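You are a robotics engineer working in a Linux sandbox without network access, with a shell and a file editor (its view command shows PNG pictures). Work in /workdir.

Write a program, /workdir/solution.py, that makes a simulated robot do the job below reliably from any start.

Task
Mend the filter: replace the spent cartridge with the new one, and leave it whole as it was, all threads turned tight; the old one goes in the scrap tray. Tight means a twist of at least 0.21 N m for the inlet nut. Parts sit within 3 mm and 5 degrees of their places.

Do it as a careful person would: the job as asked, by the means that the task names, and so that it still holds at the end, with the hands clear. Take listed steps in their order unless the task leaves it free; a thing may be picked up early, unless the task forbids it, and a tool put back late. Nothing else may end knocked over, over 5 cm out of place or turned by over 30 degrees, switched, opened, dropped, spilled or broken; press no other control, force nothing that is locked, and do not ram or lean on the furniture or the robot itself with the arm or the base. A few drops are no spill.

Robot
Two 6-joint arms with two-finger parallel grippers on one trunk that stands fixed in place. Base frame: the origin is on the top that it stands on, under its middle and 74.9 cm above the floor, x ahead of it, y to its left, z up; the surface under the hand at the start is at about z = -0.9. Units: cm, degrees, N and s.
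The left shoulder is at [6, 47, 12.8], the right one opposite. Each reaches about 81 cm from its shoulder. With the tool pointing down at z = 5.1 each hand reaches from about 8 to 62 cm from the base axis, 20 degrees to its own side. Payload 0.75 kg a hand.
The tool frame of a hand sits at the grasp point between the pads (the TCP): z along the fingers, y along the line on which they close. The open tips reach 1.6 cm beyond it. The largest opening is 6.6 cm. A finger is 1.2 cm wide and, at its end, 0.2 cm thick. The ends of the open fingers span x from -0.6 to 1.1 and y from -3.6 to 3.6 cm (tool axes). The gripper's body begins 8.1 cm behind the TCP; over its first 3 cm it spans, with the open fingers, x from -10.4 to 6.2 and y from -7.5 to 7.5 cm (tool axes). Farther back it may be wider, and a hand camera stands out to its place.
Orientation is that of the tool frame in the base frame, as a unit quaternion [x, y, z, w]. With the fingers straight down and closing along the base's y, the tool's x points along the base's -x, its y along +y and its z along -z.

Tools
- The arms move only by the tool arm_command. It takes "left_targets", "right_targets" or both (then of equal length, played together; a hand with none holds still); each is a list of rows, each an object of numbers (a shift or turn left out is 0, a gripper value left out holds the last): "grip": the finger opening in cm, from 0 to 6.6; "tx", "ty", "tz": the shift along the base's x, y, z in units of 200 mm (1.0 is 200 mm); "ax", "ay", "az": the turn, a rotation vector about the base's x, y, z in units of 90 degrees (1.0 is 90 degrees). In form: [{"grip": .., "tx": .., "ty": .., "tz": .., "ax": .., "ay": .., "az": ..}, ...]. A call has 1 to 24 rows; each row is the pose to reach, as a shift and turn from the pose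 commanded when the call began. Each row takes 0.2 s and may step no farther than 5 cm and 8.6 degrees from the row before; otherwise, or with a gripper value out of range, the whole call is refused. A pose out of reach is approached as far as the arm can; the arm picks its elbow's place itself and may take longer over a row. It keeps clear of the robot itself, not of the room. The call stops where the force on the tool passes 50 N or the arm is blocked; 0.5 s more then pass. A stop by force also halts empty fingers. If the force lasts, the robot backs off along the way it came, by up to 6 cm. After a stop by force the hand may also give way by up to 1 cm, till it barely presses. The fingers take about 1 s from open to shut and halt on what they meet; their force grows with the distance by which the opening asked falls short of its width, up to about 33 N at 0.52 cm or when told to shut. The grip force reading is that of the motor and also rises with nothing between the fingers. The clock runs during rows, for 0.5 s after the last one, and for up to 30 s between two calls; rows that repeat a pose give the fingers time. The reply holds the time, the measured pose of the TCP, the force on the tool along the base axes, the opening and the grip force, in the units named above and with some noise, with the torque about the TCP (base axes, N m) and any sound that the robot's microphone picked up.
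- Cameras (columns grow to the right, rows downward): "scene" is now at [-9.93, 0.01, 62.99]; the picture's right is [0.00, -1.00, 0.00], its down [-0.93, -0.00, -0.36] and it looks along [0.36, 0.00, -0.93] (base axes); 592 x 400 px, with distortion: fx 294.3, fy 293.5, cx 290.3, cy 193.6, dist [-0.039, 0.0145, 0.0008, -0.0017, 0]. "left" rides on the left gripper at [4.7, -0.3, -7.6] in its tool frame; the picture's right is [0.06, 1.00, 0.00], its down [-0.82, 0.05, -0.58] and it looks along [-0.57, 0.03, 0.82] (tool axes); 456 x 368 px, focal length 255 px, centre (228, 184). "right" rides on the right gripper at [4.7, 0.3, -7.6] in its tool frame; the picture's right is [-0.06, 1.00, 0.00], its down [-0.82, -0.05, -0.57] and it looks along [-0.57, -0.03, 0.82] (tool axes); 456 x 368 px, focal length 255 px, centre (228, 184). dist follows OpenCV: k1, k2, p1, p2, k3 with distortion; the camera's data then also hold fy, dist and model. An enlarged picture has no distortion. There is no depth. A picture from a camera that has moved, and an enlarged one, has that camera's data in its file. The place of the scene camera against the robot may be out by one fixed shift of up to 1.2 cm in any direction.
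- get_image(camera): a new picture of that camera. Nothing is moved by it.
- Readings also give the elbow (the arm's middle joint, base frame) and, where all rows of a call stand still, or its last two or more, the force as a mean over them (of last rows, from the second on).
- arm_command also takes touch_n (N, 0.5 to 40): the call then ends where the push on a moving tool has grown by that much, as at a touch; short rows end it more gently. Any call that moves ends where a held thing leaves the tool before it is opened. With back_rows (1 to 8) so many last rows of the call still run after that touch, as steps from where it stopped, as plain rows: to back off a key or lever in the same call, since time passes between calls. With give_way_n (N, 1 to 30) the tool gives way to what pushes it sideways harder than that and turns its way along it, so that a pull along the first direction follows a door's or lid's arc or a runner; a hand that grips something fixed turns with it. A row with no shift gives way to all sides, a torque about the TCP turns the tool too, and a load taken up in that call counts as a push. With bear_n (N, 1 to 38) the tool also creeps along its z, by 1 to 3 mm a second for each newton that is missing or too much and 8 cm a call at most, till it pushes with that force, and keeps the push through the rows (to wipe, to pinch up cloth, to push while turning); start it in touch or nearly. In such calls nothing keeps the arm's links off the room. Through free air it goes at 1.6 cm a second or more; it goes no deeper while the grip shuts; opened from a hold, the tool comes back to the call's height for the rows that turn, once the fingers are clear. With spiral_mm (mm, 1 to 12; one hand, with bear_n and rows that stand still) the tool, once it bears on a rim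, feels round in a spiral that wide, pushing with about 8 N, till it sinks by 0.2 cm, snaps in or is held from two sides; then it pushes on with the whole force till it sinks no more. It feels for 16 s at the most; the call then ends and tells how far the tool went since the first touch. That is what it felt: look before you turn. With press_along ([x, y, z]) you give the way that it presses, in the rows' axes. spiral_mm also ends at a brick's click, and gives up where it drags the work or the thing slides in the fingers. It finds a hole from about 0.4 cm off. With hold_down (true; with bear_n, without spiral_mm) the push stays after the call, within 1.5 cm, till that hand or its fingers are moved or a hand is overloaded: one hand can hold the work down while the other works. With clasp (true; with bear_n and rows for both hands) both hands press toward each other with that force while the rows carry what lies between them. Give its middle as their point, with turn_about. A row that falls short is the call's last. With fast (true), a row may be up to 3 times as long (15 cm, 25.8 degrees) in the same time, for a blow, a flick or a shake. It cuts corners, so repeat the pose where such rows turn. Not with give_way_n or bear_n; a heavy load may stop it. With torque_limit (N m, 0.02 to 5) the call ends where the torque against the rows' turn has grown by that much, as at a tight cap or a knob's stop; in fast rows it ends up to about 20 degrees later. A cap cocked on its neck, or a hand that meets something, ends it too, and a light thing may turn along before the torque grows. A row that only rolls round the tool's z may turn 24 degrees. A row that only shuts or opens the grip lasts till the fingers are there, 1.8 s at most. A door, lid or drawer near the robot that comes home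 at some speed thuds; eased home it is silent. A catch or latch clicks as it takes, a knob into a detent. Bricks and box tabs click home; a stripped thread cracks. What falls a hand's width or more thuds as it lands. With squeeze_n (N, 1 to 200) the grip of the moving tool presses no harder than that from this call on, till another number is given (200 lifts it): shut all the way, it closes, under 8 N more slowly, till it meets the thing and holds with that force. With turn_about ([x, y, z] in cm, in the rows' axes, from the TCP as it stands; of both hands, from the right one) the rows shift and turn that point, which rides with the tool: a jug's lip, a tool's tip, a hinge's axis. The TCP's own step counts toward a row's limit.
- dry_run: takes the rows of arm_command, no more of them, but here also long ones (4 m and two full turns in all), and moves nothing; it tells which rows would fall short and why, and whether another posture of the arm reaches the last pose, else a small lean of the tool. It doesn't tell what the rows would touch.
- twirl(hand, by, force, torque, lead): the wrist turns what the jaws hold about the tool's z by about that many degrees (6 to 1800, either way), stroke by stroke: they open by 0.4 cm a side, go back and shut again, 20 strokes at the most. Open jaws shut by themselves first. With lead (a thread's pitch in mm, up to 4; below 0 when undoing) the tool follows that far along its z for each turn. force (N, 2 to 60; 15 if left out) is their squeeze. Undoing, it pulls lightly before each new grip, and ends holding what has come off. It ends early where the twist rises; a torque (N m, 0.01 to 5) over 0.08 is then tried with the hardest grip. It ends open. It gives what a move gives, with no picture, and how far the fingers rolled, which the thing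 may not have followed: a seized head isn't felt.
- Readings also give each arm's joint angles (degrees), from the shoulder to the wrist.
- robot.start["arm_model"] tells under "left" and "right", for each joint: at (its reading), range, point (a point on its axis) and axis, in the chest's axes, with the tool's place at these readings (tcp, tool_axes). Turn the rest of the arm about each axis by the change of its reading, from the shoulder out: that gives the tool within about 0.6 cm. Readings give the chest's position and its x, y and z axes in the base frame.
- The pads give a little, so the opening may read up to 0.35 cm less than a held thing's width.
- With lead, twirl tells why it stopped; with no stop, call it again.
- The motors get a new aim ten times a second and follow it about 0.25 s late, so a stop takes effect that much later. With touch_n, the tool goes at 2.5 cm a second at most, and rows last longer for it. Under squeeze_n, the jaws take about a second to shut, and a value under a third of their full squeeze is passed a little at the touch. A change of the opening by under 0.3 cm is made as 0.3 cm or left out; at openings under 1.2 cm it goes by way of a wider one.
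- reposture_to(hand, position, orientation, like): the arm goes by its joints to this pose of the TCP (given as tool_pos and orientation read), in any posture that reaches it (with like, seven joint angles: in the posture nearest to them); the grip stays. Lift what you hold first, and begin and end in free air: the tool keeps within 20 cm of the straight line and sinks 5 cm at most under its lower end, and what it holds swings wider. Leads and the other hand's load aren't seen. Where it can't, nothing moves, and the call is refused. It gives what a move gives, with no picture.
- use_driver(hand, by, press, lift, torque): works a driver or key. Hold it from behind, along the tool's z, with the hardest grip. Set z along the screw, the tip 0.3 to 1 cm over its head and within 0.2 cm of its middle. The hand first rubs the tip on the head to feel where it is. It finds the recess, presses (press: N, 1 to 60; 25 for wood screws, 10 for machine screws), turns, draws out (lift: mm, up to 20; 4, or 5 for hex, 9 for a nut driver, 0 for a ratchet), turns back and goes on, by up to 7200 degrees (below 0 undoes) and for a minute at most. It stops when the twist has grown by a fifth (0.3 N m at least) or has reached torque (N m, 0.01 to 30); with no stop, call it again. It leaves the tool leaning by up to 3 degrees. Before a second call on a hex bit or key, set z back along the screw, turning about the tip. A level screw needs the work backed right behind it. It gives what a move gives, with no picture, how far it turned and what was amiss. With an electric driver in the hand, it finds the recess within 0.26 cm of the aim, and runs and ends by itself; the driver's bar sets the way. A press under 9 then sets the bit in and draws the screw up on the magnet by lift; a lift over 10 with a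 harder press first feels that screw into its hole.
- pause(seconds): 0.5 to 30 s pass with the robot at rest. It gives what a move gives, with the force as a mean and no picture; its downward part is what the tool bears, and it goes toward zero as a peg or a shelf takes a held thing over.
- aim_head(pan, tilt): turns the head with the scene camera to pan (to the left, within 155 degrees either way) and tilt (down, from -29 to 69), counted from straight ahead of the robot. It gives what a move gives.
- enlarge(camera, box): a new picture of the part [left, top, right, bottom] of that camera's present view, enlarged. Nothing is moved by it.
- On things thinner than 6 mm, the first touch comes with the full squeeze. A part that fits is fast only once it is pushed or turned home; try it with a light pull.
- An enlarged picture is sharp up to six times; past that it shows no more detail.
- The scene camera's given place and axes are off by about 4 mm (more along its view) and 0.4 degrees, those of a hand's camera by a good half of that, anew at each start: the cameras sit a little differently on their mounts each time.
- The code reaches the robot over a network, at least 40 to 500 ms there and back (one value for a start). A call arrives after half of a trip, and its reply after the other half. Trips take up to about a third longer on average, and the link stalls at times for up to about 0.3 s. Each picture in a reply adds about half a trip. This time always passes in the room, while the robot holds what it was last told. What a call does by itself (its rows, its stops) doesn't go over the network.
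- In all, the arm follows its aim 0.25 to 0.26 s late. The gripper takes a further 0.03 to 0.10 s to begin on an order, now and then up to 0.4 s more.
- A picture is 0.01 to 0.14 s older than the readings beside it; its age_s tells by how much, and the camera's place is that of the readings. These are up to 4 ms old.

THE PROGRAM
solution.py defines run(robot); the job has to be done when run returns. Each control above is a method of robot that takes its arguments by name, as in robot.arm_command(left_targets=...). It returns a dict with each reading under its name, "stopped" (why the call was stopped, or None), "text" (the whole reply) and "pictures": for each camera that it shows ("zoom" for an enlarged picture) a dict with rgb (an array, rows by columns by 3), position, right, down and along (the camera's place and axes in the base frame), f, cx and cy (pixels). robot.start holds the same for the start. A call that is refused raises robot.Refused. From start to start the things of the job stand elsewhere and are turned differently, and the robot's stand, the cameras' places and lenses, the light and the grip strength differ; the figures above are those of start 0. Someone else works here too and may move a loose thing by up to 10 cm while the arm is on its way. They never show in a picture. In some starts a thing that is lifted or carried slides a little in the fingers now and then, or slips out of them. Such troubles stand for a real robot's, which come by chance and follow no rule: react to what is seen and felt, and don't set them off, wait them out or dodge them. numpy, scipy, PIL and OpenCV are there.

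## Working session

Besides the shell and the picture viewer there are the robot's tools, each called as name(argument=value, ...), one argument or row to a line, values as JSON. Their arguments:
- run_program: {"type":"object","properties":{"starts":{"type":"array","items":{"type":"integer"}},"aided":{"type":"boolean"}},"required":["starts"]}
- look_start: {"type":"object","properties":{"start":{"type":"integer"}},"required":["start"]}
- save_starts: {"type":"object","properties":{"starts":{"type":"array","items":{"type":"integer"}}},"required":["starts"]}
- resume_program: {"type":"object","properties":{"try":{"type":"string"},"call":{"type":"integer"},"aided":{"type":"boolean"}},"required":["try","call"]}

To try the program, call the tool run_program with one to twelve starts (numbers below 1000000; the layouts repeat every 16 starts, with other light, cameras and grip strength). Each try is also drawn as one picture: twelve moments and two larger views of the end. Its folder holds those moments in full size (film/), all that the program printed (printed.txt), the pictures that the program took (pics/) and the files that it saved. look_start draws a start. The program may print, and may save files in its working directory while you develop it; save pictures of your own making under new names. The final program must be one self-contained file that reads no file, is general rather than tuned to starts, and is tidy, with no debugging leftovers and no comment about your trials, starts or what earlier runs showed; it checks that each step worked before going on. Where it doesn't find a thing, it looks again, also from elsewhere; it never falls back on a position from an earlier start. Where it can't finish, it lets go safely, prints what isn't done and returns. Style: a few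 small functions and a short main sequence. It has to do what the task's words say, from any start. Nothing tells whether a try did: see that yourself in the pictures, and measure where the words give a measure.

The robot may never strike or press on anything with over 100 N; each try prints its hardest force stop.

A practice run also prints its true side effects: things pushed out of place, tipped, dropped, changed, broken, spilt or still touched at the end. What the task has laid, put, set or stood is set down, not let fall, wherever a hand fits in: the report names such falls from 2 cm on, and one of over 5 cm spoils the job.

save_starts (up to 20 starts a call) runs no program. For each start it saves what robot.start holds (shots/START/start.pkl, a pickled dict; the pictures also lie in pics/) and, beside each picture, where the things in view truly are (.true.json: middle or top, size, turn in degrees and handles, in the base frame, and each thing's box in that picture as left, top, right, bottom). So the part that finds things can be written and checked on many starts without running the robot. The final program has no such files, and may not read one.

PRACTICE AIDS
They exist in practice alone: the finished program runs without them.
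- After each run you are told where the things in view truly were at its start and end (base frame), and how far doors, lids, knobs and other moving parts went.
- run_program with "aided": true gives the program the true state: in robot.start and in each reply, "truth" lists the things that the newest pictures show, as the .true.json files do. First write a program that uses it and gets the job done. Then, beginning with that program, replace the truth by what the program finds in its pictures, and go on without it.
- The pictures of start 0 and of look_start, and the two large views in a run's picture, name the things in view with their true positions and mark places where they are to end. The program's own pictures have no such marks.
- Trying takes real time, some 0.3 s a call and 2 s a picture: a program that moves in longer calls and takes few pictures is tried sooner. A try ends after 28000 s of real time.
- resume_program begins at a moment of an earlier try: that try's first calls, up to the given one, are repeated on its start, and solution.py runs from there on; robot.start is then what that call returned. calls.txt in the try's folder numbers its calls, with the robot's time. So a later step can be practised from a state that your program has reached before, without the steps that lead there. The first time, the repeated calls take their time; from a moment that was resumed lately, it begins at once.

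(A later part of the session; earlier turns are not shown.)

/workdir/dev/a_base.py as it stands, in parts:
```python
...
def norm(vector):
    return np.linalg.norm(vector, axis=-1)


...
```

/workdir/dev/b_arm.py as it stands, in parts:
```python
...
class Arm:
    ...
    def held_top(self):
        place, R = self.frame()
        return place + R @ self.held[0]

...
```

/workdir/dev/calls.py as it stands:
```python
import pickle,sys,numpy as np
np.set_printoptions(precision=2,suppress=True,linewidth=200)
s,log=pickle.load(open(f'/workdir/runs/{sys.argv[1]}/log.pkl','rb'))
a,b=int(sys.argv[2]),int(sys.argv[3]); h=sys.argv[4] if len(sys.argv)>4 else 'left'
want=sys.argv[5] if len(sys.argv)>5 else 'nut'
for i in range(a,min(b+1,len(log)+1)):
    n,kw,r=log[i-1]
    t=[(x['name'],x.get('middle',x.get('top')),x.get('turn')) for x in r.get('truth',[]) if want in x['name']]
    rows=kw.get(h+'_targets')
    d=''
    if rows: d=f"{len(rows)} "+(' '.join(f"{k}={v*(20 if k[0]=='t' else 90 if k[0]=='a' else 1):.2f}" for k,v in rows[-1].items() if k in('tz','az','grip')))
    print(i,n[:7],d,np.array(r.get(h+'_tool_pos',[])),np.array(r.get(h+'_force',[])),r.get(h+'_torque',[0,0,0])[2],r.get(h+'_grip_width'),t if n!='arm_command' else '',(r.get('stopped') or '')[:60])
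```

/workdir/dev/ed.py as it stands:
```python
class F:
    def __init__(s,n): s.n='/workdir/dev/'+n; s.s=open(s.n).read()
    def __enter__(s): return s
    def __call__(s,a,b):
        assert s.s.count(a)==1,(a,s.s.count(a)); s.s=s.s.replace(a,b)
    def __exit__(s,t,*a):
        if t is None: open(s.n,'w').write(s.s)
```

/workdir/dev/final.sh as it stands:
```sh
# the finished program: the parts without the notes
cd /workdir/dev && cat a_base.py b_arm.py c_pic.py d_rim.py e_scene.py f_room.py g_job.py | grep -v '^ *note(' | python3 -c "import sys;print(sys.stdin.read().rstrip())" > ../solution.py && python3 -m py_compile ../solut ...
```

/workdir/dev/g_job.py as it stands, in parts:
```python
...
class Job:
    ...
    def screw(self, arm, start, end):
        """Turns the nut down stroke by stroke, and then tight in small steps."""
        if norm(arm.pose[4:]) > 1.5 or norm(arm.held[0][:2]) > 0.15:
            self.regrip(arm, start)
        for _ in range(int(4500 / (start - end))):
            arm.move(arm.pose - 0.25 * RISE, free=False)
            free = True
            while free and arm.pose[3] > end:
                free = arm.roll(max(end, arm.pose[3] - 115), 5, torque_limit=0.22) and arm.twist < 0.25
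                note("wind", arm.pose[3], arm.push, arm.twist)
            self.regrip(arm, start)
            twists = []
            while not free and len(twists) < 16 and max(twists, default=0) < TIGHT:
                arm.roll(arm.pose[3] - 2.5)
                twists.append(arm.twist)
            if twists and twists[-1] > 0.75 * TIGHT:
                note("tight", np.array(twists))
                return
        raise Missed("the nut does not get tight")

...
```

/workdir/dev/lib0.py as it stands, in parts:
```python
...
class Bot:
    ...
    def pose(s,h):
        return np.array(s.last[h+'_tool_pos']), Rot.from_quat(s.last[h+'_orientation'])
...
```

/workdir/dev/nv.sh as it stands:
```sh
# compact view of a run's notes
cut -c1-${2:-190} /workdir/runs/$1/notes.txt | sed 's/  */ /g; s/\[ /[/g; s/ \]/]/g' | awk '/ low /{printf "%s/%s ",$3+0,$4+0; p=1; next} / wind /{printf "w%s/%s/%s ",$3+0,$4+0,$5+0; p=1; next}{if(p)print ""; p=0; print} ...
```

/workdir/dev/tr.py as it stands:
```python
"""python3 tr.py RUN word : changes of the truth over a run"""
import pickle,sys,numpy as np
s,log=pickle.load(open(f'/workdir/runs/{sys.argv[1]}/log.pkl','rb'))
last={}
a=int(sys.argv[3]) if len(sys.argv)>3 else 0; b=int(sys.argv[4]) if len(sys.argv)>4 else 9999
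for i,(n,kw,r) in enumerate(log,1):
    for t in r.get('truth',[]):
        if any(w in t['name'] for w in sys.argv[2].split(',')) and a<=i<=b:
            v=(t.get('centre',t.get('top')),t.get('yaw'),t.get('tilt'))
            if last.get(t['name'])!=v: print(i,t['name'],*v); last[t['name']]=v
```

run_program(
  starts=[92,80,81,83,84,85],
  aided=true,
)

```text
start 92: the program ran to its end; ended at 1601 s after 1136 calls; force stops 0; side effects: none; picture: runs/032_start92/film.png
truly, at the start (base frame, cm): new cartridge middle [-4.9, -14.2, 0.9], turned 50.0 degrees; filter housing middle [5.1, 9.0, 7.7], turned -93.0 degrees; inlet nut middle [5.1, 9.0, 13.5], turned -93.0 degrees; scrap top [0.4, -25.8, -0.5], turned -93.0 degrees; leaflet middle [24.5, 9.2, 12.8], turned -102.0 degrees; scrap tray middle [0.4, -25.8, 0.8], turned -93.0 degrees
truly, at the end (base frame, cm): filter housing middle [5.2, 8.9, 7.7], turned -96.0 degrees; inlet nut middle [5.1, 9.0, 13.5], turned -60.0 degrees; spent cartridge middle [0.6, -25.7, 1.3], turned -80.0 degrees; scrap top [0.4, -25.8, -0.5], turned -93.0 degrees; leaflet middle [24.5, 9.2, 12.8], turned -102.0 degrees
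The filter is mended.

start 80: the program ran to its end; ended at 1147 s after 610 calls; force stops 1, the hardest at 50 N; side effects: none; picture: runs/032_start80/film.png
truly, at the start (base frame, cm): new cartridge middle [9.6, -3.0, 0.9], turned 155.0 degrees; filter housing middle [9.9, 11.0, 7.5], turned -100.0 degrees; inlet nut middle [9.9, 11.0, 13.3], turned -94.0 degrees; scrap top [1.1, -23.0, -0.5], turned -100.0 degrees
truly, at the end (base frame, cm): filter housing middle [9.9, 11.0, 7.5], turned -59.0 degrees; inlet nut middle [9.9, 11.0, 13.2], turned 47.0 degrees; spent cartridge middle [1.2, -22.6, 1.3], turned -114.0 degrees; scrap top [1.1, -23.0, -0.5], turned -100.0 degrees
The filter is mended.

start 81: the program ran to its end; ended at 877 s after 530 calls; force stops 0; side effects: none; picture: runs/032_start81/film.png
truly, at the start (base frame, cm): new cartridge middle [8.6, -9.6, 1.2], turned -152.0 degrees; filter housing middle [17.4, 9.0, 7.8], turned -94.0 degrees; inlet nut middle [17.4, 9.0, 13.7], turned 126.0 degrees; scrap top [12.1, -25.8, -0.2], turned -94.0 degrees; leaflet middle [44.8, 6.5, 13.4], turned -114.0 degrees; scrap tray middle [12.1, -25.8, 1.1], turned -94.0 degrees
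truly, at the end (base frame, cm): filter housing middle [17.4, 8.9, 7.8], turned -103.0 degrees; inlet nut middle [17.4, 9.0, 13.4], turned -160.0 degrees; spent cartridge middle [11.6, -25.5, 1.6], turned -97.0 degrees; scrap top [12.1, -25.8, -0.2], turned -94.0 degrees; scrap tray middle [12.1, -25.8, 1.1], turned -94.0 degrees
The filter is mended.

start 83: the program ran to its end; ended at 951 s after 573 calls; force stops 0; side effects: none; picture: runs/032_start83/film.png
truly, at the start (base frame, cm): new cartridge middle [16.7, -8.2, 1.0], turned 142.0 degrees; filter housing middle [14.4, 8.7, 7.7], turned -99.0 degrees; inlet nut middle [14.4, 8.7, 13.5], turned 56.0 degrees; scrap top [5.8, -25.4, -0.5], turned -99.0 degrees; leaflet middle [44.2, 17.0, 11.6], turned -104.0 degrees; scrap tray middle [5.8, -25.4, 0.8], turned -99.0 degrees
truly, at the end (base frame, cm): filter housing middle [14.4, 8.7, 7.7], turned -100.0 degrees; inlet nut middle [14.4, 8.7, 13.4], turned 111.0 degrees; spent cartridge middle [6.0, -25.0, 1.3], turned -96.0 degrees; scrap top [5.8, -25.3, -0.5], turned -99.0 degrees; leaflet middle [44.2, 17.0, 11.6], turned -104.0 degrees; scrap tray middle [5.8, -25.3, 0.8], turned -99.0 degrees
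The filter is mended.

start 84: the program ran to its end; ended at 1233 s after 621 calls; force stops 0; side effects: none; picture: runs/032_start84/film.png
truly, at the start (base frame, cm): new cartridge middle [8.3, -9.4, 1.8], turned 59.0 degrees; filter housing middle [10.7, 9.0, 8.7], turned -96.0 degrees; inlet nut middle [10.7, 9.0, 14.9], turned -139.0 degrees; scrap top [4.3, -25.5, 0.4], turned -96.0 degrees; leaflet middle [35.3, -0.8, 13.3], turned -84.0 degrees; scrap tray middle [4.3, -25.5, 1.8], turned -96.0 degrees
truly, at the end (base frame, cm): filter housing middle [10.7, 9.0, 8.7], turned -83.0 degrees; inlet nut middle [10.7, 9.0, 14.6], turned 112.0 degrees; spent cartridge middle [4.4, -25.0, 2.2], turned -87.0 degrees; scrap top [4.3, -25.5, 0.4], turned -96.0 degrees; scrap tray middle [4.3, -25.5, 1.8], turned -96.0 degrees
The filter is mended.

start 85: the program ran to its end; ended at 989 s after 544 calls; force stops 0; side effects: none; picture: runs/032_start85/film.png
truly, at the start (base frame, cm): new cartridge middle [27.8, 7.3, 0.9], turned -83.0 degrees; filter housing middle [19.8, 11.9, 7.6], turned -93.0 degrees; inlet nut middle [19.8, 11.9, 13.7], turned 64.0 degrees; scrap top [15.2, -22.9, -0.6], turned -93.0 degrees; leaflet middle [43.9, -2.3, 11.5], turned -89.0 degrees; scrap tray middle [15.2, -22.9, 0.7], turned -93.0 degrees
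truly, at the end (base frame, cm): new cartridge middle [19.8, 11.9, 5.8], turned -106.0 degrees; filter housing middle [19.7, 11.9, 7.6], turned -95.0 degrees; inlet nut middle [19.8, 11.9, 13.5], turned -49.0 degrees; spent cartridge middle [14.4, -22.6, 1.3], turned -127.0 degrees; scrap top [15.2, -22.7, -0.6], turned -93.0 degrees; scrap tray middle [15.2, -22.7, 0.7], turned -93.0 degrees
The filter is mended.
```

```bash
cd /workdir/dev; for r in 92 80 81 83 84 85; do echo == $r; grep -e MISSED -e STOPPED -e SOUND -e LOCATED -e tight -e cpu ../runs/032_start$r/notes.txt | cut -c1-200; done
```

```text
== 92
[45] LOCATED new cartridge [ -5.12 -14.46   2.54]
[1110] STOPPED stopped in row 12 (left hand): the torque grew by the amount asked; the commanded pose is now the measured one
[1127] tight [0.31 0.33 0.19 0.16 0.25 0.37 0.48]
[1136] cpu 46.61
== 80
[44] LOCATED new cartridge [ 9.27 -2.91  2.67]
[429] STOPPED stopped in row 7 (left hand): the held thing left the tool; the commanded pose is now the measured one
[429] MISSED the left hand did not get there (stopped in row 7 (left hand): the held thing left the tool; the commanded pose is now the measured one)
[459] STOPPED stopped in row 3 (left hand): the force on the tool passed its limit at 50 N (the readings are from after the stop); the commanded pose is now the measured one
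[459] MISSED the left hand did not get there (stopped in row 3 (left hand): the force on the tool passed its limit at 50 N (the readings are from after the stop); the commanded pose is now the measure
[588] STOPPED stopped in row 22 (left hand): the torque grew by the amount asked; the commanded pose is now the measured one
[601] tight [0.44 0.53]
[610] cpu 40.68
== 81
[45] LOCATED new cartridge [ 8.3  -9.8   2.68]
[501] STOPPED stopped in row 14 (left hand): the torque grew by the amount asked; the commanded pose is now the measured one
[521] tight [0.38 0.36 0.26 0.3  0.39 0.48]
[530] cpu 33.73
== 83
[44] LOCATED new cartridge [16.81 -8.01  2.99]
[551] STOPPED stopped in row 6 (left hand): the torque grew by the amount asked; the commanded pose is now the measured one
[564] tight [0.2  0.21 0.33 0.45]
[573] cpu 31.76
== 84
[43] LOCATED new cartridge [ 8.56 -9.31  3.71]
[598] STOPPED stopped in row 16 (left hand): the torque grew by the amount asked; the commanded pose is now the measured one
[612] tight [0.3  0.4  0.48]
[621] cpu 32.43
== 85
[45] LOCATED new cartridge [26.69  7.22  2.63]
[524] STOPPED stopped in row 15 (left hand): the torque grew by the amount asked; the commanded pose is now the measured one
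[535] tight [0.64]
[544] cpu 31.85
```

View /workdir/runs/032_start92/film.png

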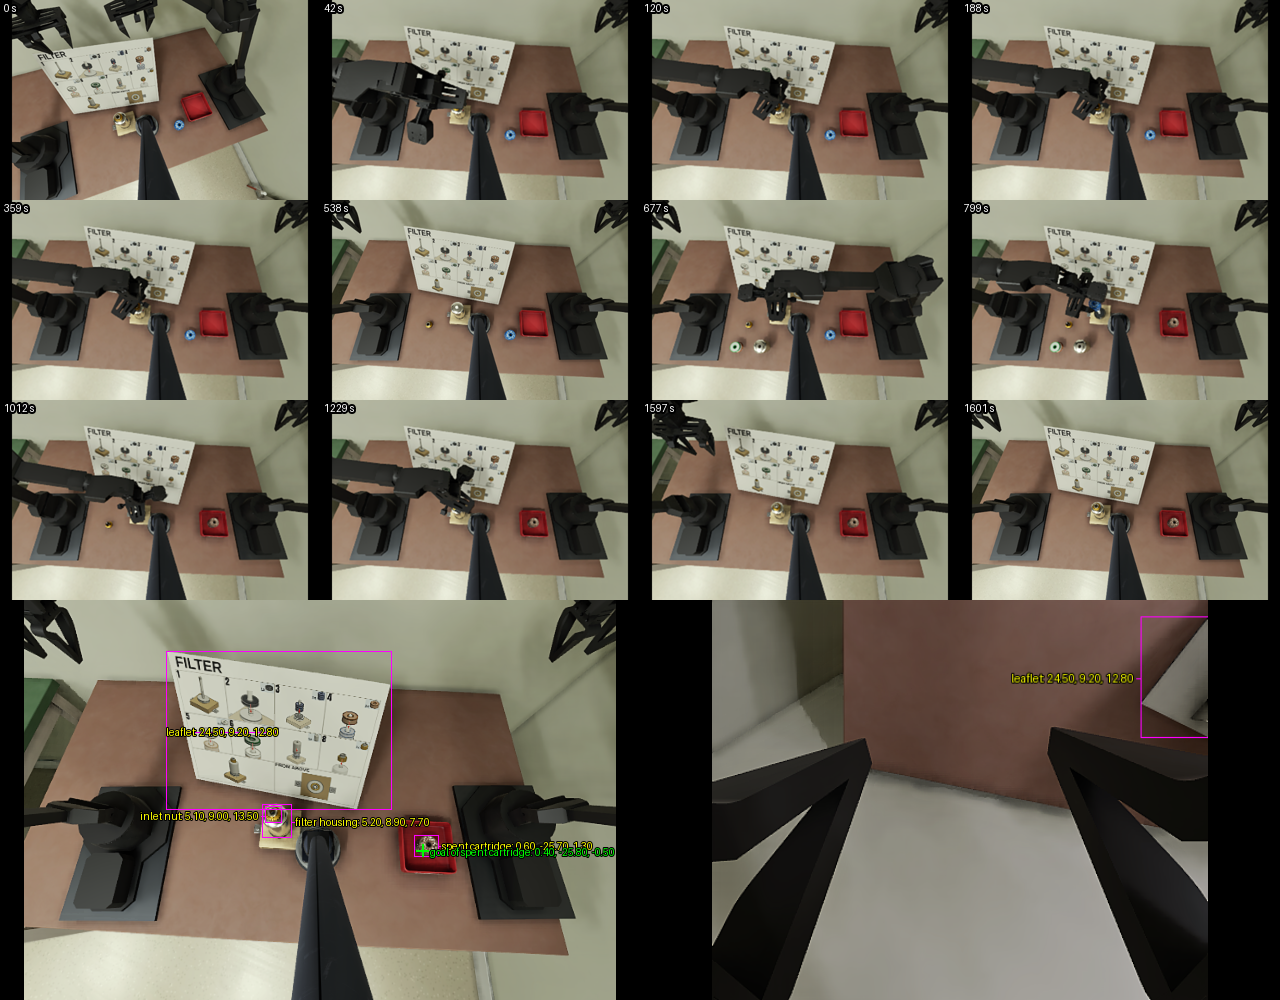

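```bash
cd /workdir/dev; sh nv.sh 032_start80 | sed -n '/\[41[0-9]\]/,/\[50[0-9]\]/p' | cut -c1-400; python3 tr.py 032_start80 nut 400 500; python3 calls.py 032_start80 420 462
```

```text
[414] thread housing [-0.07 0.04 -1.52 -0.28 -0.02 -0.19] -0.53
[418] look housing [9.48 10.83 11.88] [0.12 0.01 -0.02] 0.95
[418] seated housing [0.04 -0. -0.09]
[422] spot inlet nut 1.20 [-1.59 22.09 0.38] [0.39 0.13 -1.22] 1.12
[423] spot spent cartridge 1.20 [1.46 -22.81 1.43] [0.48 -0.44 -1.54] 1.28
[423] plan inlet nut [6.74 0.03] left [-1.98 21.97 1.15 0. 0. 0.] [9.44 10.83 14.02 0. 0. 0.] True
[423] route [-2.35 -3.74 -4.] [14. 6.93 12.24] 2.96 0.81 2.88
[425] look inlet nut [-2.01 21.98 1.63] [-0.03 0.02 0.03] 1.26
[428] grasp inlet nut [0.02 0. -0.05 0.17 -0.1 -0.38] 2.78 3.00
[429] STOPPED stopped in row 7 (left hand): the held thing left the tool; the commanded pose is now the measured one
[429] MISSED the left hand did not get there (stopped in row 7 (left hand): the held thing left the tool; the commanded pose is now the measured one)
[432] route [14. 6.24 9.32] [-2.43 -2.63 -2.6] 5.68 0.92 2.90
[436] spot inlet nut 1.20 [-1.05 22.51 0.37] [0.96 0.45 -1.18] 1.13
[437] spot spent cartridge 1.20 [1.46 -22.81 1.45] [0.48 -0.43 -1.53] 1.28
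[440] spot inlet nut 1.20 [-1.05 22.53 0.33] [0.97 0.46 -1.22] 1.13
[440] plan inlet nut [6.76 0.05] left [-2.01 22.07 1.09 0. 0. 0.] [9.44 10.83 14.02 0. 0. 0.] True
[440] route [-4.2 -5.11 -4.] [14. 6.81 13.39] 2.99 0.77 2.94
[442] look inlet nut [-1.46 22.37 1.6] [0.55 0.3 0.06] 1.24
[445] grasp inlet nut [0. -0.06 0.03 -0.07 0.23 -0.] 2.81 3.00
[447] in hand inlet nut [0.01 0.04 -0.03] [0.01 0.31 0.] 1.16 [1.03] 2.81
[448] sweep -150.00 150.00 4.45
[448] route [3.16 -1.64 2.65] [-2.21 1.35 -1.29] 3.29 2.38 2.93
[451] in hand inlet nut [-0.07 0. 0.08] [1.25 -0.36 0.01] 1.15 [0.97] 2.78
3.2/0.1 3.7/-0.01 2.6/0.05 4/0.06 
[459] STOPPED stopped in row 3 (left hand): the force on the tool passed its limit at 50 N (the readings are from after the stop); the commanded pose is now the measured one
[459] MISSED the left hand did not get there (stopped in row 3 (left hand): the force on the tool passed its limit at 50 N (the readings are from after the stop); the commanded pose is now t
[460] route [7.59 14. 7.51] [-4.03 -6.94 -2.94] 1.90 1.90 1.90
[465] spot spent cartridge 1.20 [1.46 -22.8 1.46] [0.47 -0.42 -1.51] 1.28
[465] route [-0.88 -2.51 -1.38] [14. 6.03 12.58] 5.00 0.35 3.00
[468] in hand inlet nut [-0.09 -0.04 0.09] [-5.49 0.03 0.16] 1.21 [1.22] 2.78
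4.5/0.13 3.8/0.19 4.6/0.18 14.9/0.29 
[474] down inlet nut [-0.04 -0.02 0.09 -0.49 0.06 0.34]
[478] look inlet nut [-1.97 21.94 1.63] [0.07 -0.04 -0.] 1.26
[478] route [13.55 4.07 12.77] [-2.6 -5.04 -4.] 2.38 -0.46 2.38
[482] spot inlet nut 1.20 [-1.6 22.08 0.37] [0.36 0.13 -1.27] 1.13
[482] plan inlet nut [8.53 0.55] left [-1.97 21.94 1.18 0. 0. 0.] [9.44 10.83 14.02 0. 0. 0.] True
[482] route [-2.86 -3.69 -2.48] [14. 5.14 11.3] 2.38 0.22 2.38
[484] look inlet nut [-2. 21.96 1.65] [-0.03 0.02 0.01] 1.29
[487] grasp inlet nut [0.01 0.05 0.06 -0.15 -0. 0.11] 2.78 3.00
[489] in hand inlet nut [-0.08 0.02 -0.09] [0.37 0.66 0.] 1.18 [1.08] 2.78
[490] sweep -150.00 150.00 3.87
[490] route [3.15 -0.62 3.16] [-3.46 2.81 -1.72] 3.19 1.72 3.05
[493] in hand inlet nut [0.01 -0.04 0.05] [0.34 0.53 0.01] 1.16 [1.] 2.78
3.1/0.09 2.9/0.04 4.1/0.05 3.1/0.07 3.2/-0.06 16.4/0.24 
[506] thread inlet nut [0.02 -0.04 -1.56 -0.06 -0.14 -0.08] -0.76
400 inlet nut [-1.4, 22.1, 0.3] 87.0 0
429 inlet nut [-0.9, 22.5, 0.3] 92.0 0
446 inlet nut [-0.9, 22.7, 3.3] 92.0 0
448 inlet nut [-0.9, 22.6, 5.3] 92.0 0
449 inlet nut [6.0, 17.5, 13.3] -140.0 2
450 inlet nut [9.4, 15.0, 16.4] -96.0 2
452 inlet nut [10.0, 10.8, 15.7] -96.0 1
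453 inlet nut [9.9, 10.9, 15.5] -96.0 1
454 inlet nut [9.9, 10.9, 15.6] -96.0 1
455 inlet nut [10.0, 10.9, 15.3] -96.0 1
456 inlet nut [10.0, 10.9, 14.9] -96.0 1
457 inlet nut [10.0, 10.9, 14.7] -96.0 1
458 inlet nut [10.0, 10.9, 14.4] -96.0 1
459 inlet nut [10.0, 11.1, 14.0] -96.0 2
460 inlet nut [10.1, 11.1, 16.8] -96.0 3
461 inlet nut [20.5, 30.4, 27.3] -141.0 5
462 inlet nut [27.1, 42.2, 32.7] -177.0 4
463 inlet nut [27.2, 42.2, 32.7] -177.0 4
466 inlet nut [-0.7, 22.7, 6.1] 89.0 5
467 inlet nut [-1.3, 22.4, 5.6] 88.0 5
468 inlet nut [-1.3, 22.4, 5.5] 88.0 5
469 inlet nut [-1.5, 22.1, 1.7] 88.0 1
470 inlet nut [-1.5, 22.1, 1.1] 88.0 1
471 inlet nut [-1.5, 22.1, 0.8] 88.0 1
472 inlet nut [-1.5, 22.1, 0.5] 88.0 1
473 inlet nut [-1.5, 22.1, 0.4] 88.0 1
475 inlet nut [-1.5, 22.1, 0.3] 88.0 0
488 inlet nut [-1.4, 22.3, 3.2] 88.0 1
490 inlet nut [-1.5, 22.1, 5.2] 88.0 0
491 inlet nut [5.2, 18.4, 13.2] -140.0 2
492 inlet nut [9.7, 14.7, 16.3] -98.0 2
494 inlet nut [10.0, 10.4, 15.3] -98.0 2
495 inlet nut [10.0, 10.7, 15.4] -99.0 1
496 inlet nut [9.9, 10.9, 15.5] -99.0 1
497 inlet nut [9.9, 11.0, 15.5] -99.0 0
498 inlet nut [9.9, 11.0, 15.5] -99.0 1
499 inlet nut [10.0, 11.1, 15.5] -99.0 0
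500 inlet nut [10.0, 11.1, 15.3] -99.0 1
420 aim_hea  [27.63 42.49 33.47] [-4.2 -0.1 -6.8] -0.04 6.48 [('inlet nut', None, None)] 
421 get_ima  [] [] 0 None [('inlet nut', None, None)] 
422 enlarge  [] [] 0 None [('inlet nut', None, None)] 
423 enlarge  [] [] 0 None [('inlet nut', None, None)] 
424 arm_com 18 tz=-27.48 az=-96.41 [-1.7  21.76  6.12] [2.7 6.1 0.5] 0.06 6.48  
425 enlarge  [] [] 0 None [('inlet nut', None, None)] 
426 arm_com 6 tz=-4.96 az=-0.50 [-2.03 21.49  1.47] [-1.6 -0.6  3.9] -0.04 6.48  
427 arm_com 5 tz=-0.05 az=0.32 [-1.89 21.4   1.44] [ 0.5 -1.4  3.9] 0.03 6.48  
428 arm_com 1 grip=0.00 [-1.86 21.39  1.35] [-0.2 -0.1  2.9] -0.02 2.78  
429 arm_com 7 tz=4.22 az=0.04 [-1.82 21.49  4.56] [ 1.   0.5 -0.5] -0.02 0.0  stopped in row 7 (left hand): the held thing left the tool; 
430 arm_com 1 grip=6.60 [-1.82 21.47  4.56] [ 0.1 -3.2  2.2] 0.02 6.6  
431 arm_com 7 tz=7.19 az=0.65 [-1.93 21.08 11.01] [ 0.9 -2.3 -5.4] -0.02 6.6  
432 arm_com 1 grip=6.60 [-1.94 21.07 11.03] [ 0.3 -1.1 -6.4] 0.01 6.6  
433 arm_com 17 tz=21.47 az=96.35 [27.46 42.21 33.11] [-5.6  0.2 -7.7] -0.02 6.6  
434 aim_hea  [27.43 42.22 33.2 ] [-4.8 -0.3 -6. ] -0.01 6.6 [('inlet nut', None, None)] 
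435 get_ima  [] [] 0 None [('inlet nut', None, None)] 
436 enlarge  [] [] 0 None [('inlet nut', None, None)] 
437 enlarge  [] [] 0 None [('inlet nut', None, None)] 
438 aim_hea  [27.43 42.22 33.2 ] [-4.5 -0.1 -6.7] 0.0 6.6 [('inlet nut', None, None)] 
439 get_ima  [] [] 0 None [('inlet nut', None, None)] 
440 enlarge  [] [] 0 None [('inlet nut', None, None)] 
441 arm_com 18 tz=-27.36 az=-96.88 [-1.71 21.35  5.9 ] [4.2 5.7 1.5] 0.04 6.6  
442 enlarge  [] [] 0 None [('inlet nut', None, None)] 
443 arm_com 6 tz=-4.67 az=0.99 [-1.29 21.42  1.6 ] [-0.4 -0.4  5.2] 0.06 6.6  
444 arm_com 5 tz=-0.15 az=-0.61 [-1.3  21.71  1.43] [ 0.5 -0.8  4.1] 0.02 6.6  
445 arm_com 1 grip=0.00 [-1.31 21.72  1.4 ] [1.5 0.  3.3] -0.02 2.81  
446 arm_com 8 tz=4.07 az=0.25 [-1.22 21.93  4.38] [ 0.2 -1.1 -7.3] 0.01 2.81  
447 enlarge  [] [] 0 None [('inlet nut', None, None)] 
448 arm_com 5 tz=2.03 az=0.29 [-1.21 21.79  6.4 ] [ 0.4 -1.4 -6.7] 0.02 2.78  
449 arm_com 24 tz=7.35 az=129.64 [ 5.98 16.94 14.38] [-1.3  6.3 -2.6] -0.02 2.78  
450 arm_com 11 tz=3.13 az=44.06 [ 9.51 14.49 17.49] [-1.   6.4 -4.3] -0.07 2.78  
451 enlarge  [] [] 0 None [('inlet nut', None, None)] 
452 arm_com 8 tz=-1.10 az=-0.51 [10.02 10.35 16.75] [-1.1 -1.1  3.8] 0.0 2.78  
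453 arm_com 5 tz=-0.09 az=-0.28 [ 9.87 10.46 16.61] [ 0.1 -1.9  2.8] 0.03 2.78  
454 arm_com 5 tz=0.01 az=0.15 [ 9.88 10.49 16.65] [-0.6 -1.1  3.2] 0.01 2.78  
455 arm_com 3 tz=-0.32 az=-0.30 [ 9.99 10.43 16.41] [-0.3 -0.4  3.2] 0.0 2.78  
456 arm_com 3 tz=-0.30 az=-0.01 [10.03 10.45 16.01] [ 0.  -1.3  3.7] 0.02 2.78  
457 arm_com 3 tz=-0.30 az=-0.01 [10.03 10.41 15.77] [-0.3 -0.4  2.6] -0.04 2.78  
458 arm_com 3 tz=-0.30 az=-0.01 [10.   10.42 15.47] [ 0.3 -1.8  4. ] 0.01 2.78  
459 arm_com 3 tz=-0.30 az=-0.01 [ 9.96 10.53 15.13] [-0.9  4.4 -3.5] 0.0 2.78  stopped in row 3 (left hand): the force on the tool passed i
460 arm_com 5 tz=3.76 az=0.14 [10.11 10.58 17.87] [-0.3 -0.8 -5.8] -0.05 2.78  
461 arm_com 24 tz=9.68 az=-42.29 [20.74 30.26 28.4 ] [ 0.5 -2.7 -6. ] 0.05 2.78  
462 arm_com 21 tz=4.85 az=-35.14 [27.16 42.42 33.82] [-5.8  1.5 -7.1] -0.01 2.78  
```

View /workdir/runs/032_start80/film.png

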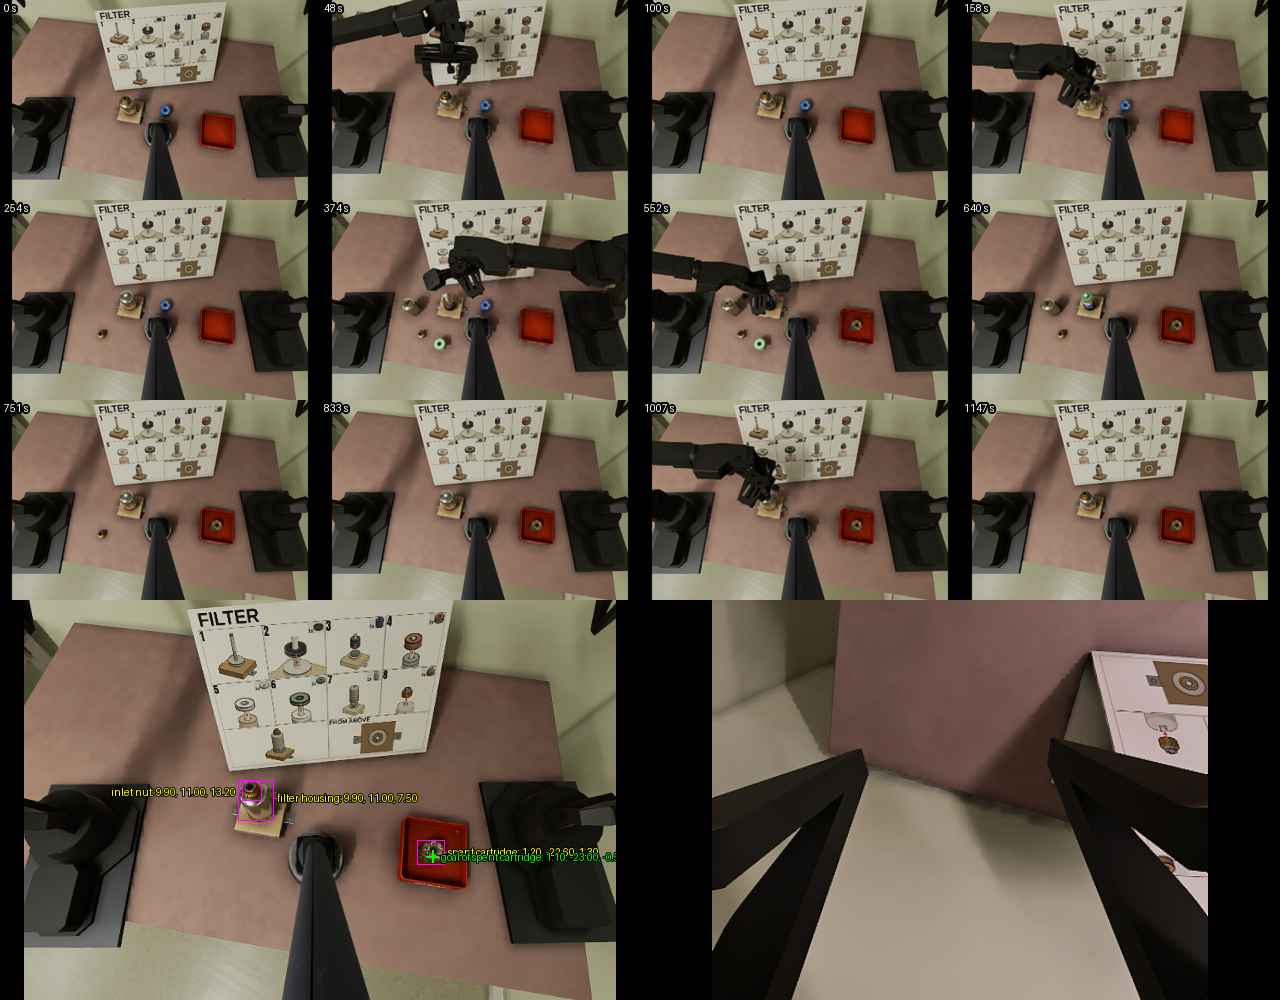

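```bash
cd /workdir/dev; python3 - <<'E'
from ed import F
with F('g_job.py') as rep:
    rep('''        if norm(arm.pose[4:]) > 1.5 or norm''','''        self.nut.top, arm.load = arm.held_top(), None
        if norm(arm.pose[4:]) > 1.5 or norm''')
E
ls ../shots | sort -n | tr '\n' ' '; ls ../shots/0 ../shots/0/pics; cat ../shots/0/pics/*scene.true.json
```

```text
0 1 2 3 4 5 6 7 8 9 10 11 12 13 14 15 ../shots/0:
pics
start.pkl

../shots/0/pics:
000_left.json
000_left.png
000_left.true.json
000_right.json
000_right.png
000_right.true.json
000_scene.json
000_scene.png
000_scene.true.json
{"time_s": 0.0, "things": [{"name": "new cartridge", "centre": [9.6, -3.0, 0.9], "size": [4.2, 4.2, 3.5], "yaw": 155.0, "tilt": 0, "foot_top_z": [-0.9, 2.7], "box": [293, 200, 312, 222]}, {"name": "filter housing", "centre": [9.9, 11.0, 7.5], "size": [5.1, 5.0, 8.9], "yaw": -100.0, "tilt": 0, "foot_top_z": [3.0, 12.0], "box": [217, 180, 250, 218]}, {"name": "inlet nut", "centre": [9.9, 11.0, 13.3], "size": [3.0, 3.0, 2.4], "yaw": -94.0, "tilt": 0, "foot_top_z": [12.1, 14.5], "box": [220, 181, 238, 199]}, {"name": "scrap", "top": [1.1, -23.0, -0.5], "size": [12.0, 12.0], "yaw": -100.0}]}
```

save_starts(
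  starts=[1000,1001,1002,1003,1004,1005,1006,1007,1008,1009,1010,1011,1012,1013,1014,1015,1016,1017,1018,1019],
)

```text
shots/1000: start.pkl, pics/000_scene.true.json, pics/000_right.true.json, pics/000_left.true.json
shots/1001: start.pkl, pics/000_scene.true.json, pics/000_right.true.json, pics/000_left.true.json
shots/1002: start.pkl, pics/000_scene.true.json, pics/000_right.true.json, pics/000_left.true.json
shots/1003: start.pkl, pics/000_scene.true.json, pics/000_right.true.json, pics/000_left.true.json
shots/1004: start.pkl, pics/000_scene.true.json, pics/000_right.true.json, pics/000_left.true.json
shots/1005: start.pkl, pics/000_scene.true.json, pics/000_right.true.json, pics/000_left.true.json
shots/1006: start.pkl, pics/000_scene.true.json, pics/000_right.true.json, pics/000_left.true.json
shots/1007: start.pkl, pics/000_scene.true.json, pics/000_right.true.json, pics/000_left.true.json
shots/1008: start.pkl, pics/000_scene.true.json, pics/000_right.true.json, pics/000_left.true.json
shots/1009: start.pkl, pics/000_scene.true.json, pics/000_right.true.json, pics/000_left.true.json
shots/1010: start.pkl, pics/000_scene.true.json, pics/000_right.true.json, pics/000_left.true.json
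shots/1011: start.pkl, pics/000_scene.true.json, pics/000_right.true.json, pics/000_left.true.json
shots/1012: start.pkl, pics/000_scene.true.json, pics/000_right.true.json, pics/000_left.true.json
shots/1013: start.pkl, pics/000_scene.true.json, pics/000_right.true.json, pics/000_left.true.json
shots/1014: start.pkl, pics/000_scene.true.json, pics/000_right.true.json, pics/000_left.true.json
shots/1015: start.pkl, pics/000_scene.true.json, pics/000_right.true.json, pics/000_left.true.json
shots/1016: start.pkl, pics/000_scene.true.json, pics/000_right.true.json, pics/000_left.true.json
shots/1017: start.pkl, pics/000_scene.true.json, pics/000_right.true.json, pics/000_left.true.json
shots/1018: start.pkl, pics/000_scene.true.json, pics/000_right.true.json, pics/000_left.true.json
shots/1019: start.pkl, pics/000_scene.true.json, pics/000_right.true.json, pics/000_left.true.json
```

save_starts(
  starts=[1020,1021,1022,1023,1024,1025,1026,1027,1028,1029,1030,1031,1032,1033,1034,1035,1036,1037,1038,1039],
)

```text
shots/1020: start.pkl, pics/000_scene.true.json, pics/000_right.true.json, pics/000_left.true.json
shots/1021: start.pkl, pics/000_scene.true.json, pics/000_right.true.json, pics/000_left.true.json
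shots/1022: start.pkl, pics/000_scene.true.json, pics/000_right.true.json, pics/000_left.true.json
shots/1023: start.pkl, pics/000_scene.true.json, pics/000_right.true.json, pics/000_left.true.json
shots/1024: start.pkl, pics/000_scene.true.json, pics/000_right.true.json, pics/000_left.true.json
shots/1025: start.pkl, pics/000_scene.true.json, pics/000_right.true.json, pics/000_left.true.json
shots/1026: start.pkl, pics/000_scene.true.json, pics/000_right.true.json, pics/000_left.true.json
shots/1027: start.pkl, pics/000_scene.true.json, pics/000_right.true.json, pics/000_left.true.json
shots/1028: start.pkl, pics/000_scene.true.json, pics/000_right.true.json, pics/000_left.true.json
shots/1029: start.pkl, pics/000_scene.true.json, pics/000_right.true.json, pics/000_left.true.json
shots/1030: start.pkl, pics/000_scene.true.json, pics/000_right.true.json, pics/000_left.true.json
shots/1031: start.pkl, pics/000_scene.true.json, pics/000_right.true.json, pics/000_left.true.json
shots/1032: start.pkl, pics/000_scene.true.json, pics/000_right.true.json, pics/000_left.true.json
shots/1033: start.pkl, pics/000_scene.true.json, pics/000_right.true.json, pics/000_left.true.json
shots/1034: start.pkl, pics/000_scene.true.json, pics/000_right.true.json, pics/000_left.true.json
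shots/1035: start.pkl, pics/000_scene.true.json, pics/000_right.true.json, pics/000_left.true.json
shots/1036: start.pkl, pics/000_scene.true.json, pics/000_right.true.json, pics/000_left.true.json
shots/1037: start.pkl, pics/000_scene.true.json, pics/000_right.true.json, pics/000_left.true.json
shots/1038: start.pkl, pics/000_scene.true.json, pics/000_right.true.json, pics/000_left.true.json
shots/1039: start.pkl, pics/000_scene.true.json, pics/000_right.true.json, pics/000_left.true.json
```

save_starts(
  starts=[1040,1041,1042,1043,1044,1045,1046,1047,1048,1049,1050,1051,1052,1053,1054,1055,1056,1057,1058,1059],
)

```text
shots/1040: start.pkl, pics/000_scene.true.json, pics/000_right.true.json, pics/000_left.true.json
shots/1041: start.pkl, pics/000_scene.true.json, pics/000_right.true.json, pics/000_left.true.json
shots/1042: start.pkl, pics/000_scene.true.json, pics/000_right.true.json, pics/000_left.true.json
shots/1043: start.pkl, pics/000_scene.true.json, pics/000_right.true.json, pics/000_left.true.json
shots/1044: start.pkl, pics/000_scene.true.json, pics/000_right.true.json, pics/000_left.true.json
shots/1045: start.pkl, pics/000_scene.true.json, pics/000_right.true.json, pics/000_left.true.json
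shots/1046: start.pkl, pics/000_scene.true.json, pics/000_right.true.json, pics/000_left.true.json
shots/1047: start.pkl, pics/000_scene.true.json, pics/000_right.true.json, pics/000_left.true.json
shots/1048: start.pkl, pics/000_scene.true.json, pics/000_right.true.json, pics/000_left.true.json
shots/1049: start.pkl, pics/000_scene.true.json, pics/000_right.true.json, pics/000_left.true.json
shots/1050: start.pkl, pics/000_scene.true.json, pics/000_right.true.json, pics/000_left.true.json
shots/1051: start.pkl, pics/000_scene.true.json, pics/000_right.true.json, pics/000_left.true.json
shots/1052: start.pkl, pics/000_scene.true.json, pics/000_right.true.json, pics/000_left.true.json
shots/1053: start.pkl, pics/000_scene.true.json, pics/000_right.true.json, pics/000_left.true.json
shots/1054: start.pkl, pics/000_scene.true.json, pics/000_right.true.json, pics/000_left.true.json
shots/1055: start.pkl, pics/000_scene.true.json, pics/000_right.true.json, pics/000_left.true.json
shots/1056: start.pkl, pics/000_scene.true.json, pics/000_right.true.json, pics/000_left.true.json
shots/1057: start.pkl, pics/000_scene.true.json, pics/000_right.true.json, pics/000_left.true.json
shots/1058: start.pkl, pics/000_scene.true.json, pics/000_right.true.json, pics/000_left.true.json
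shots/1059: start.pkl, pics/000_scene.true.json, pics/000_right.true.json, pics/000_left.true.json
```

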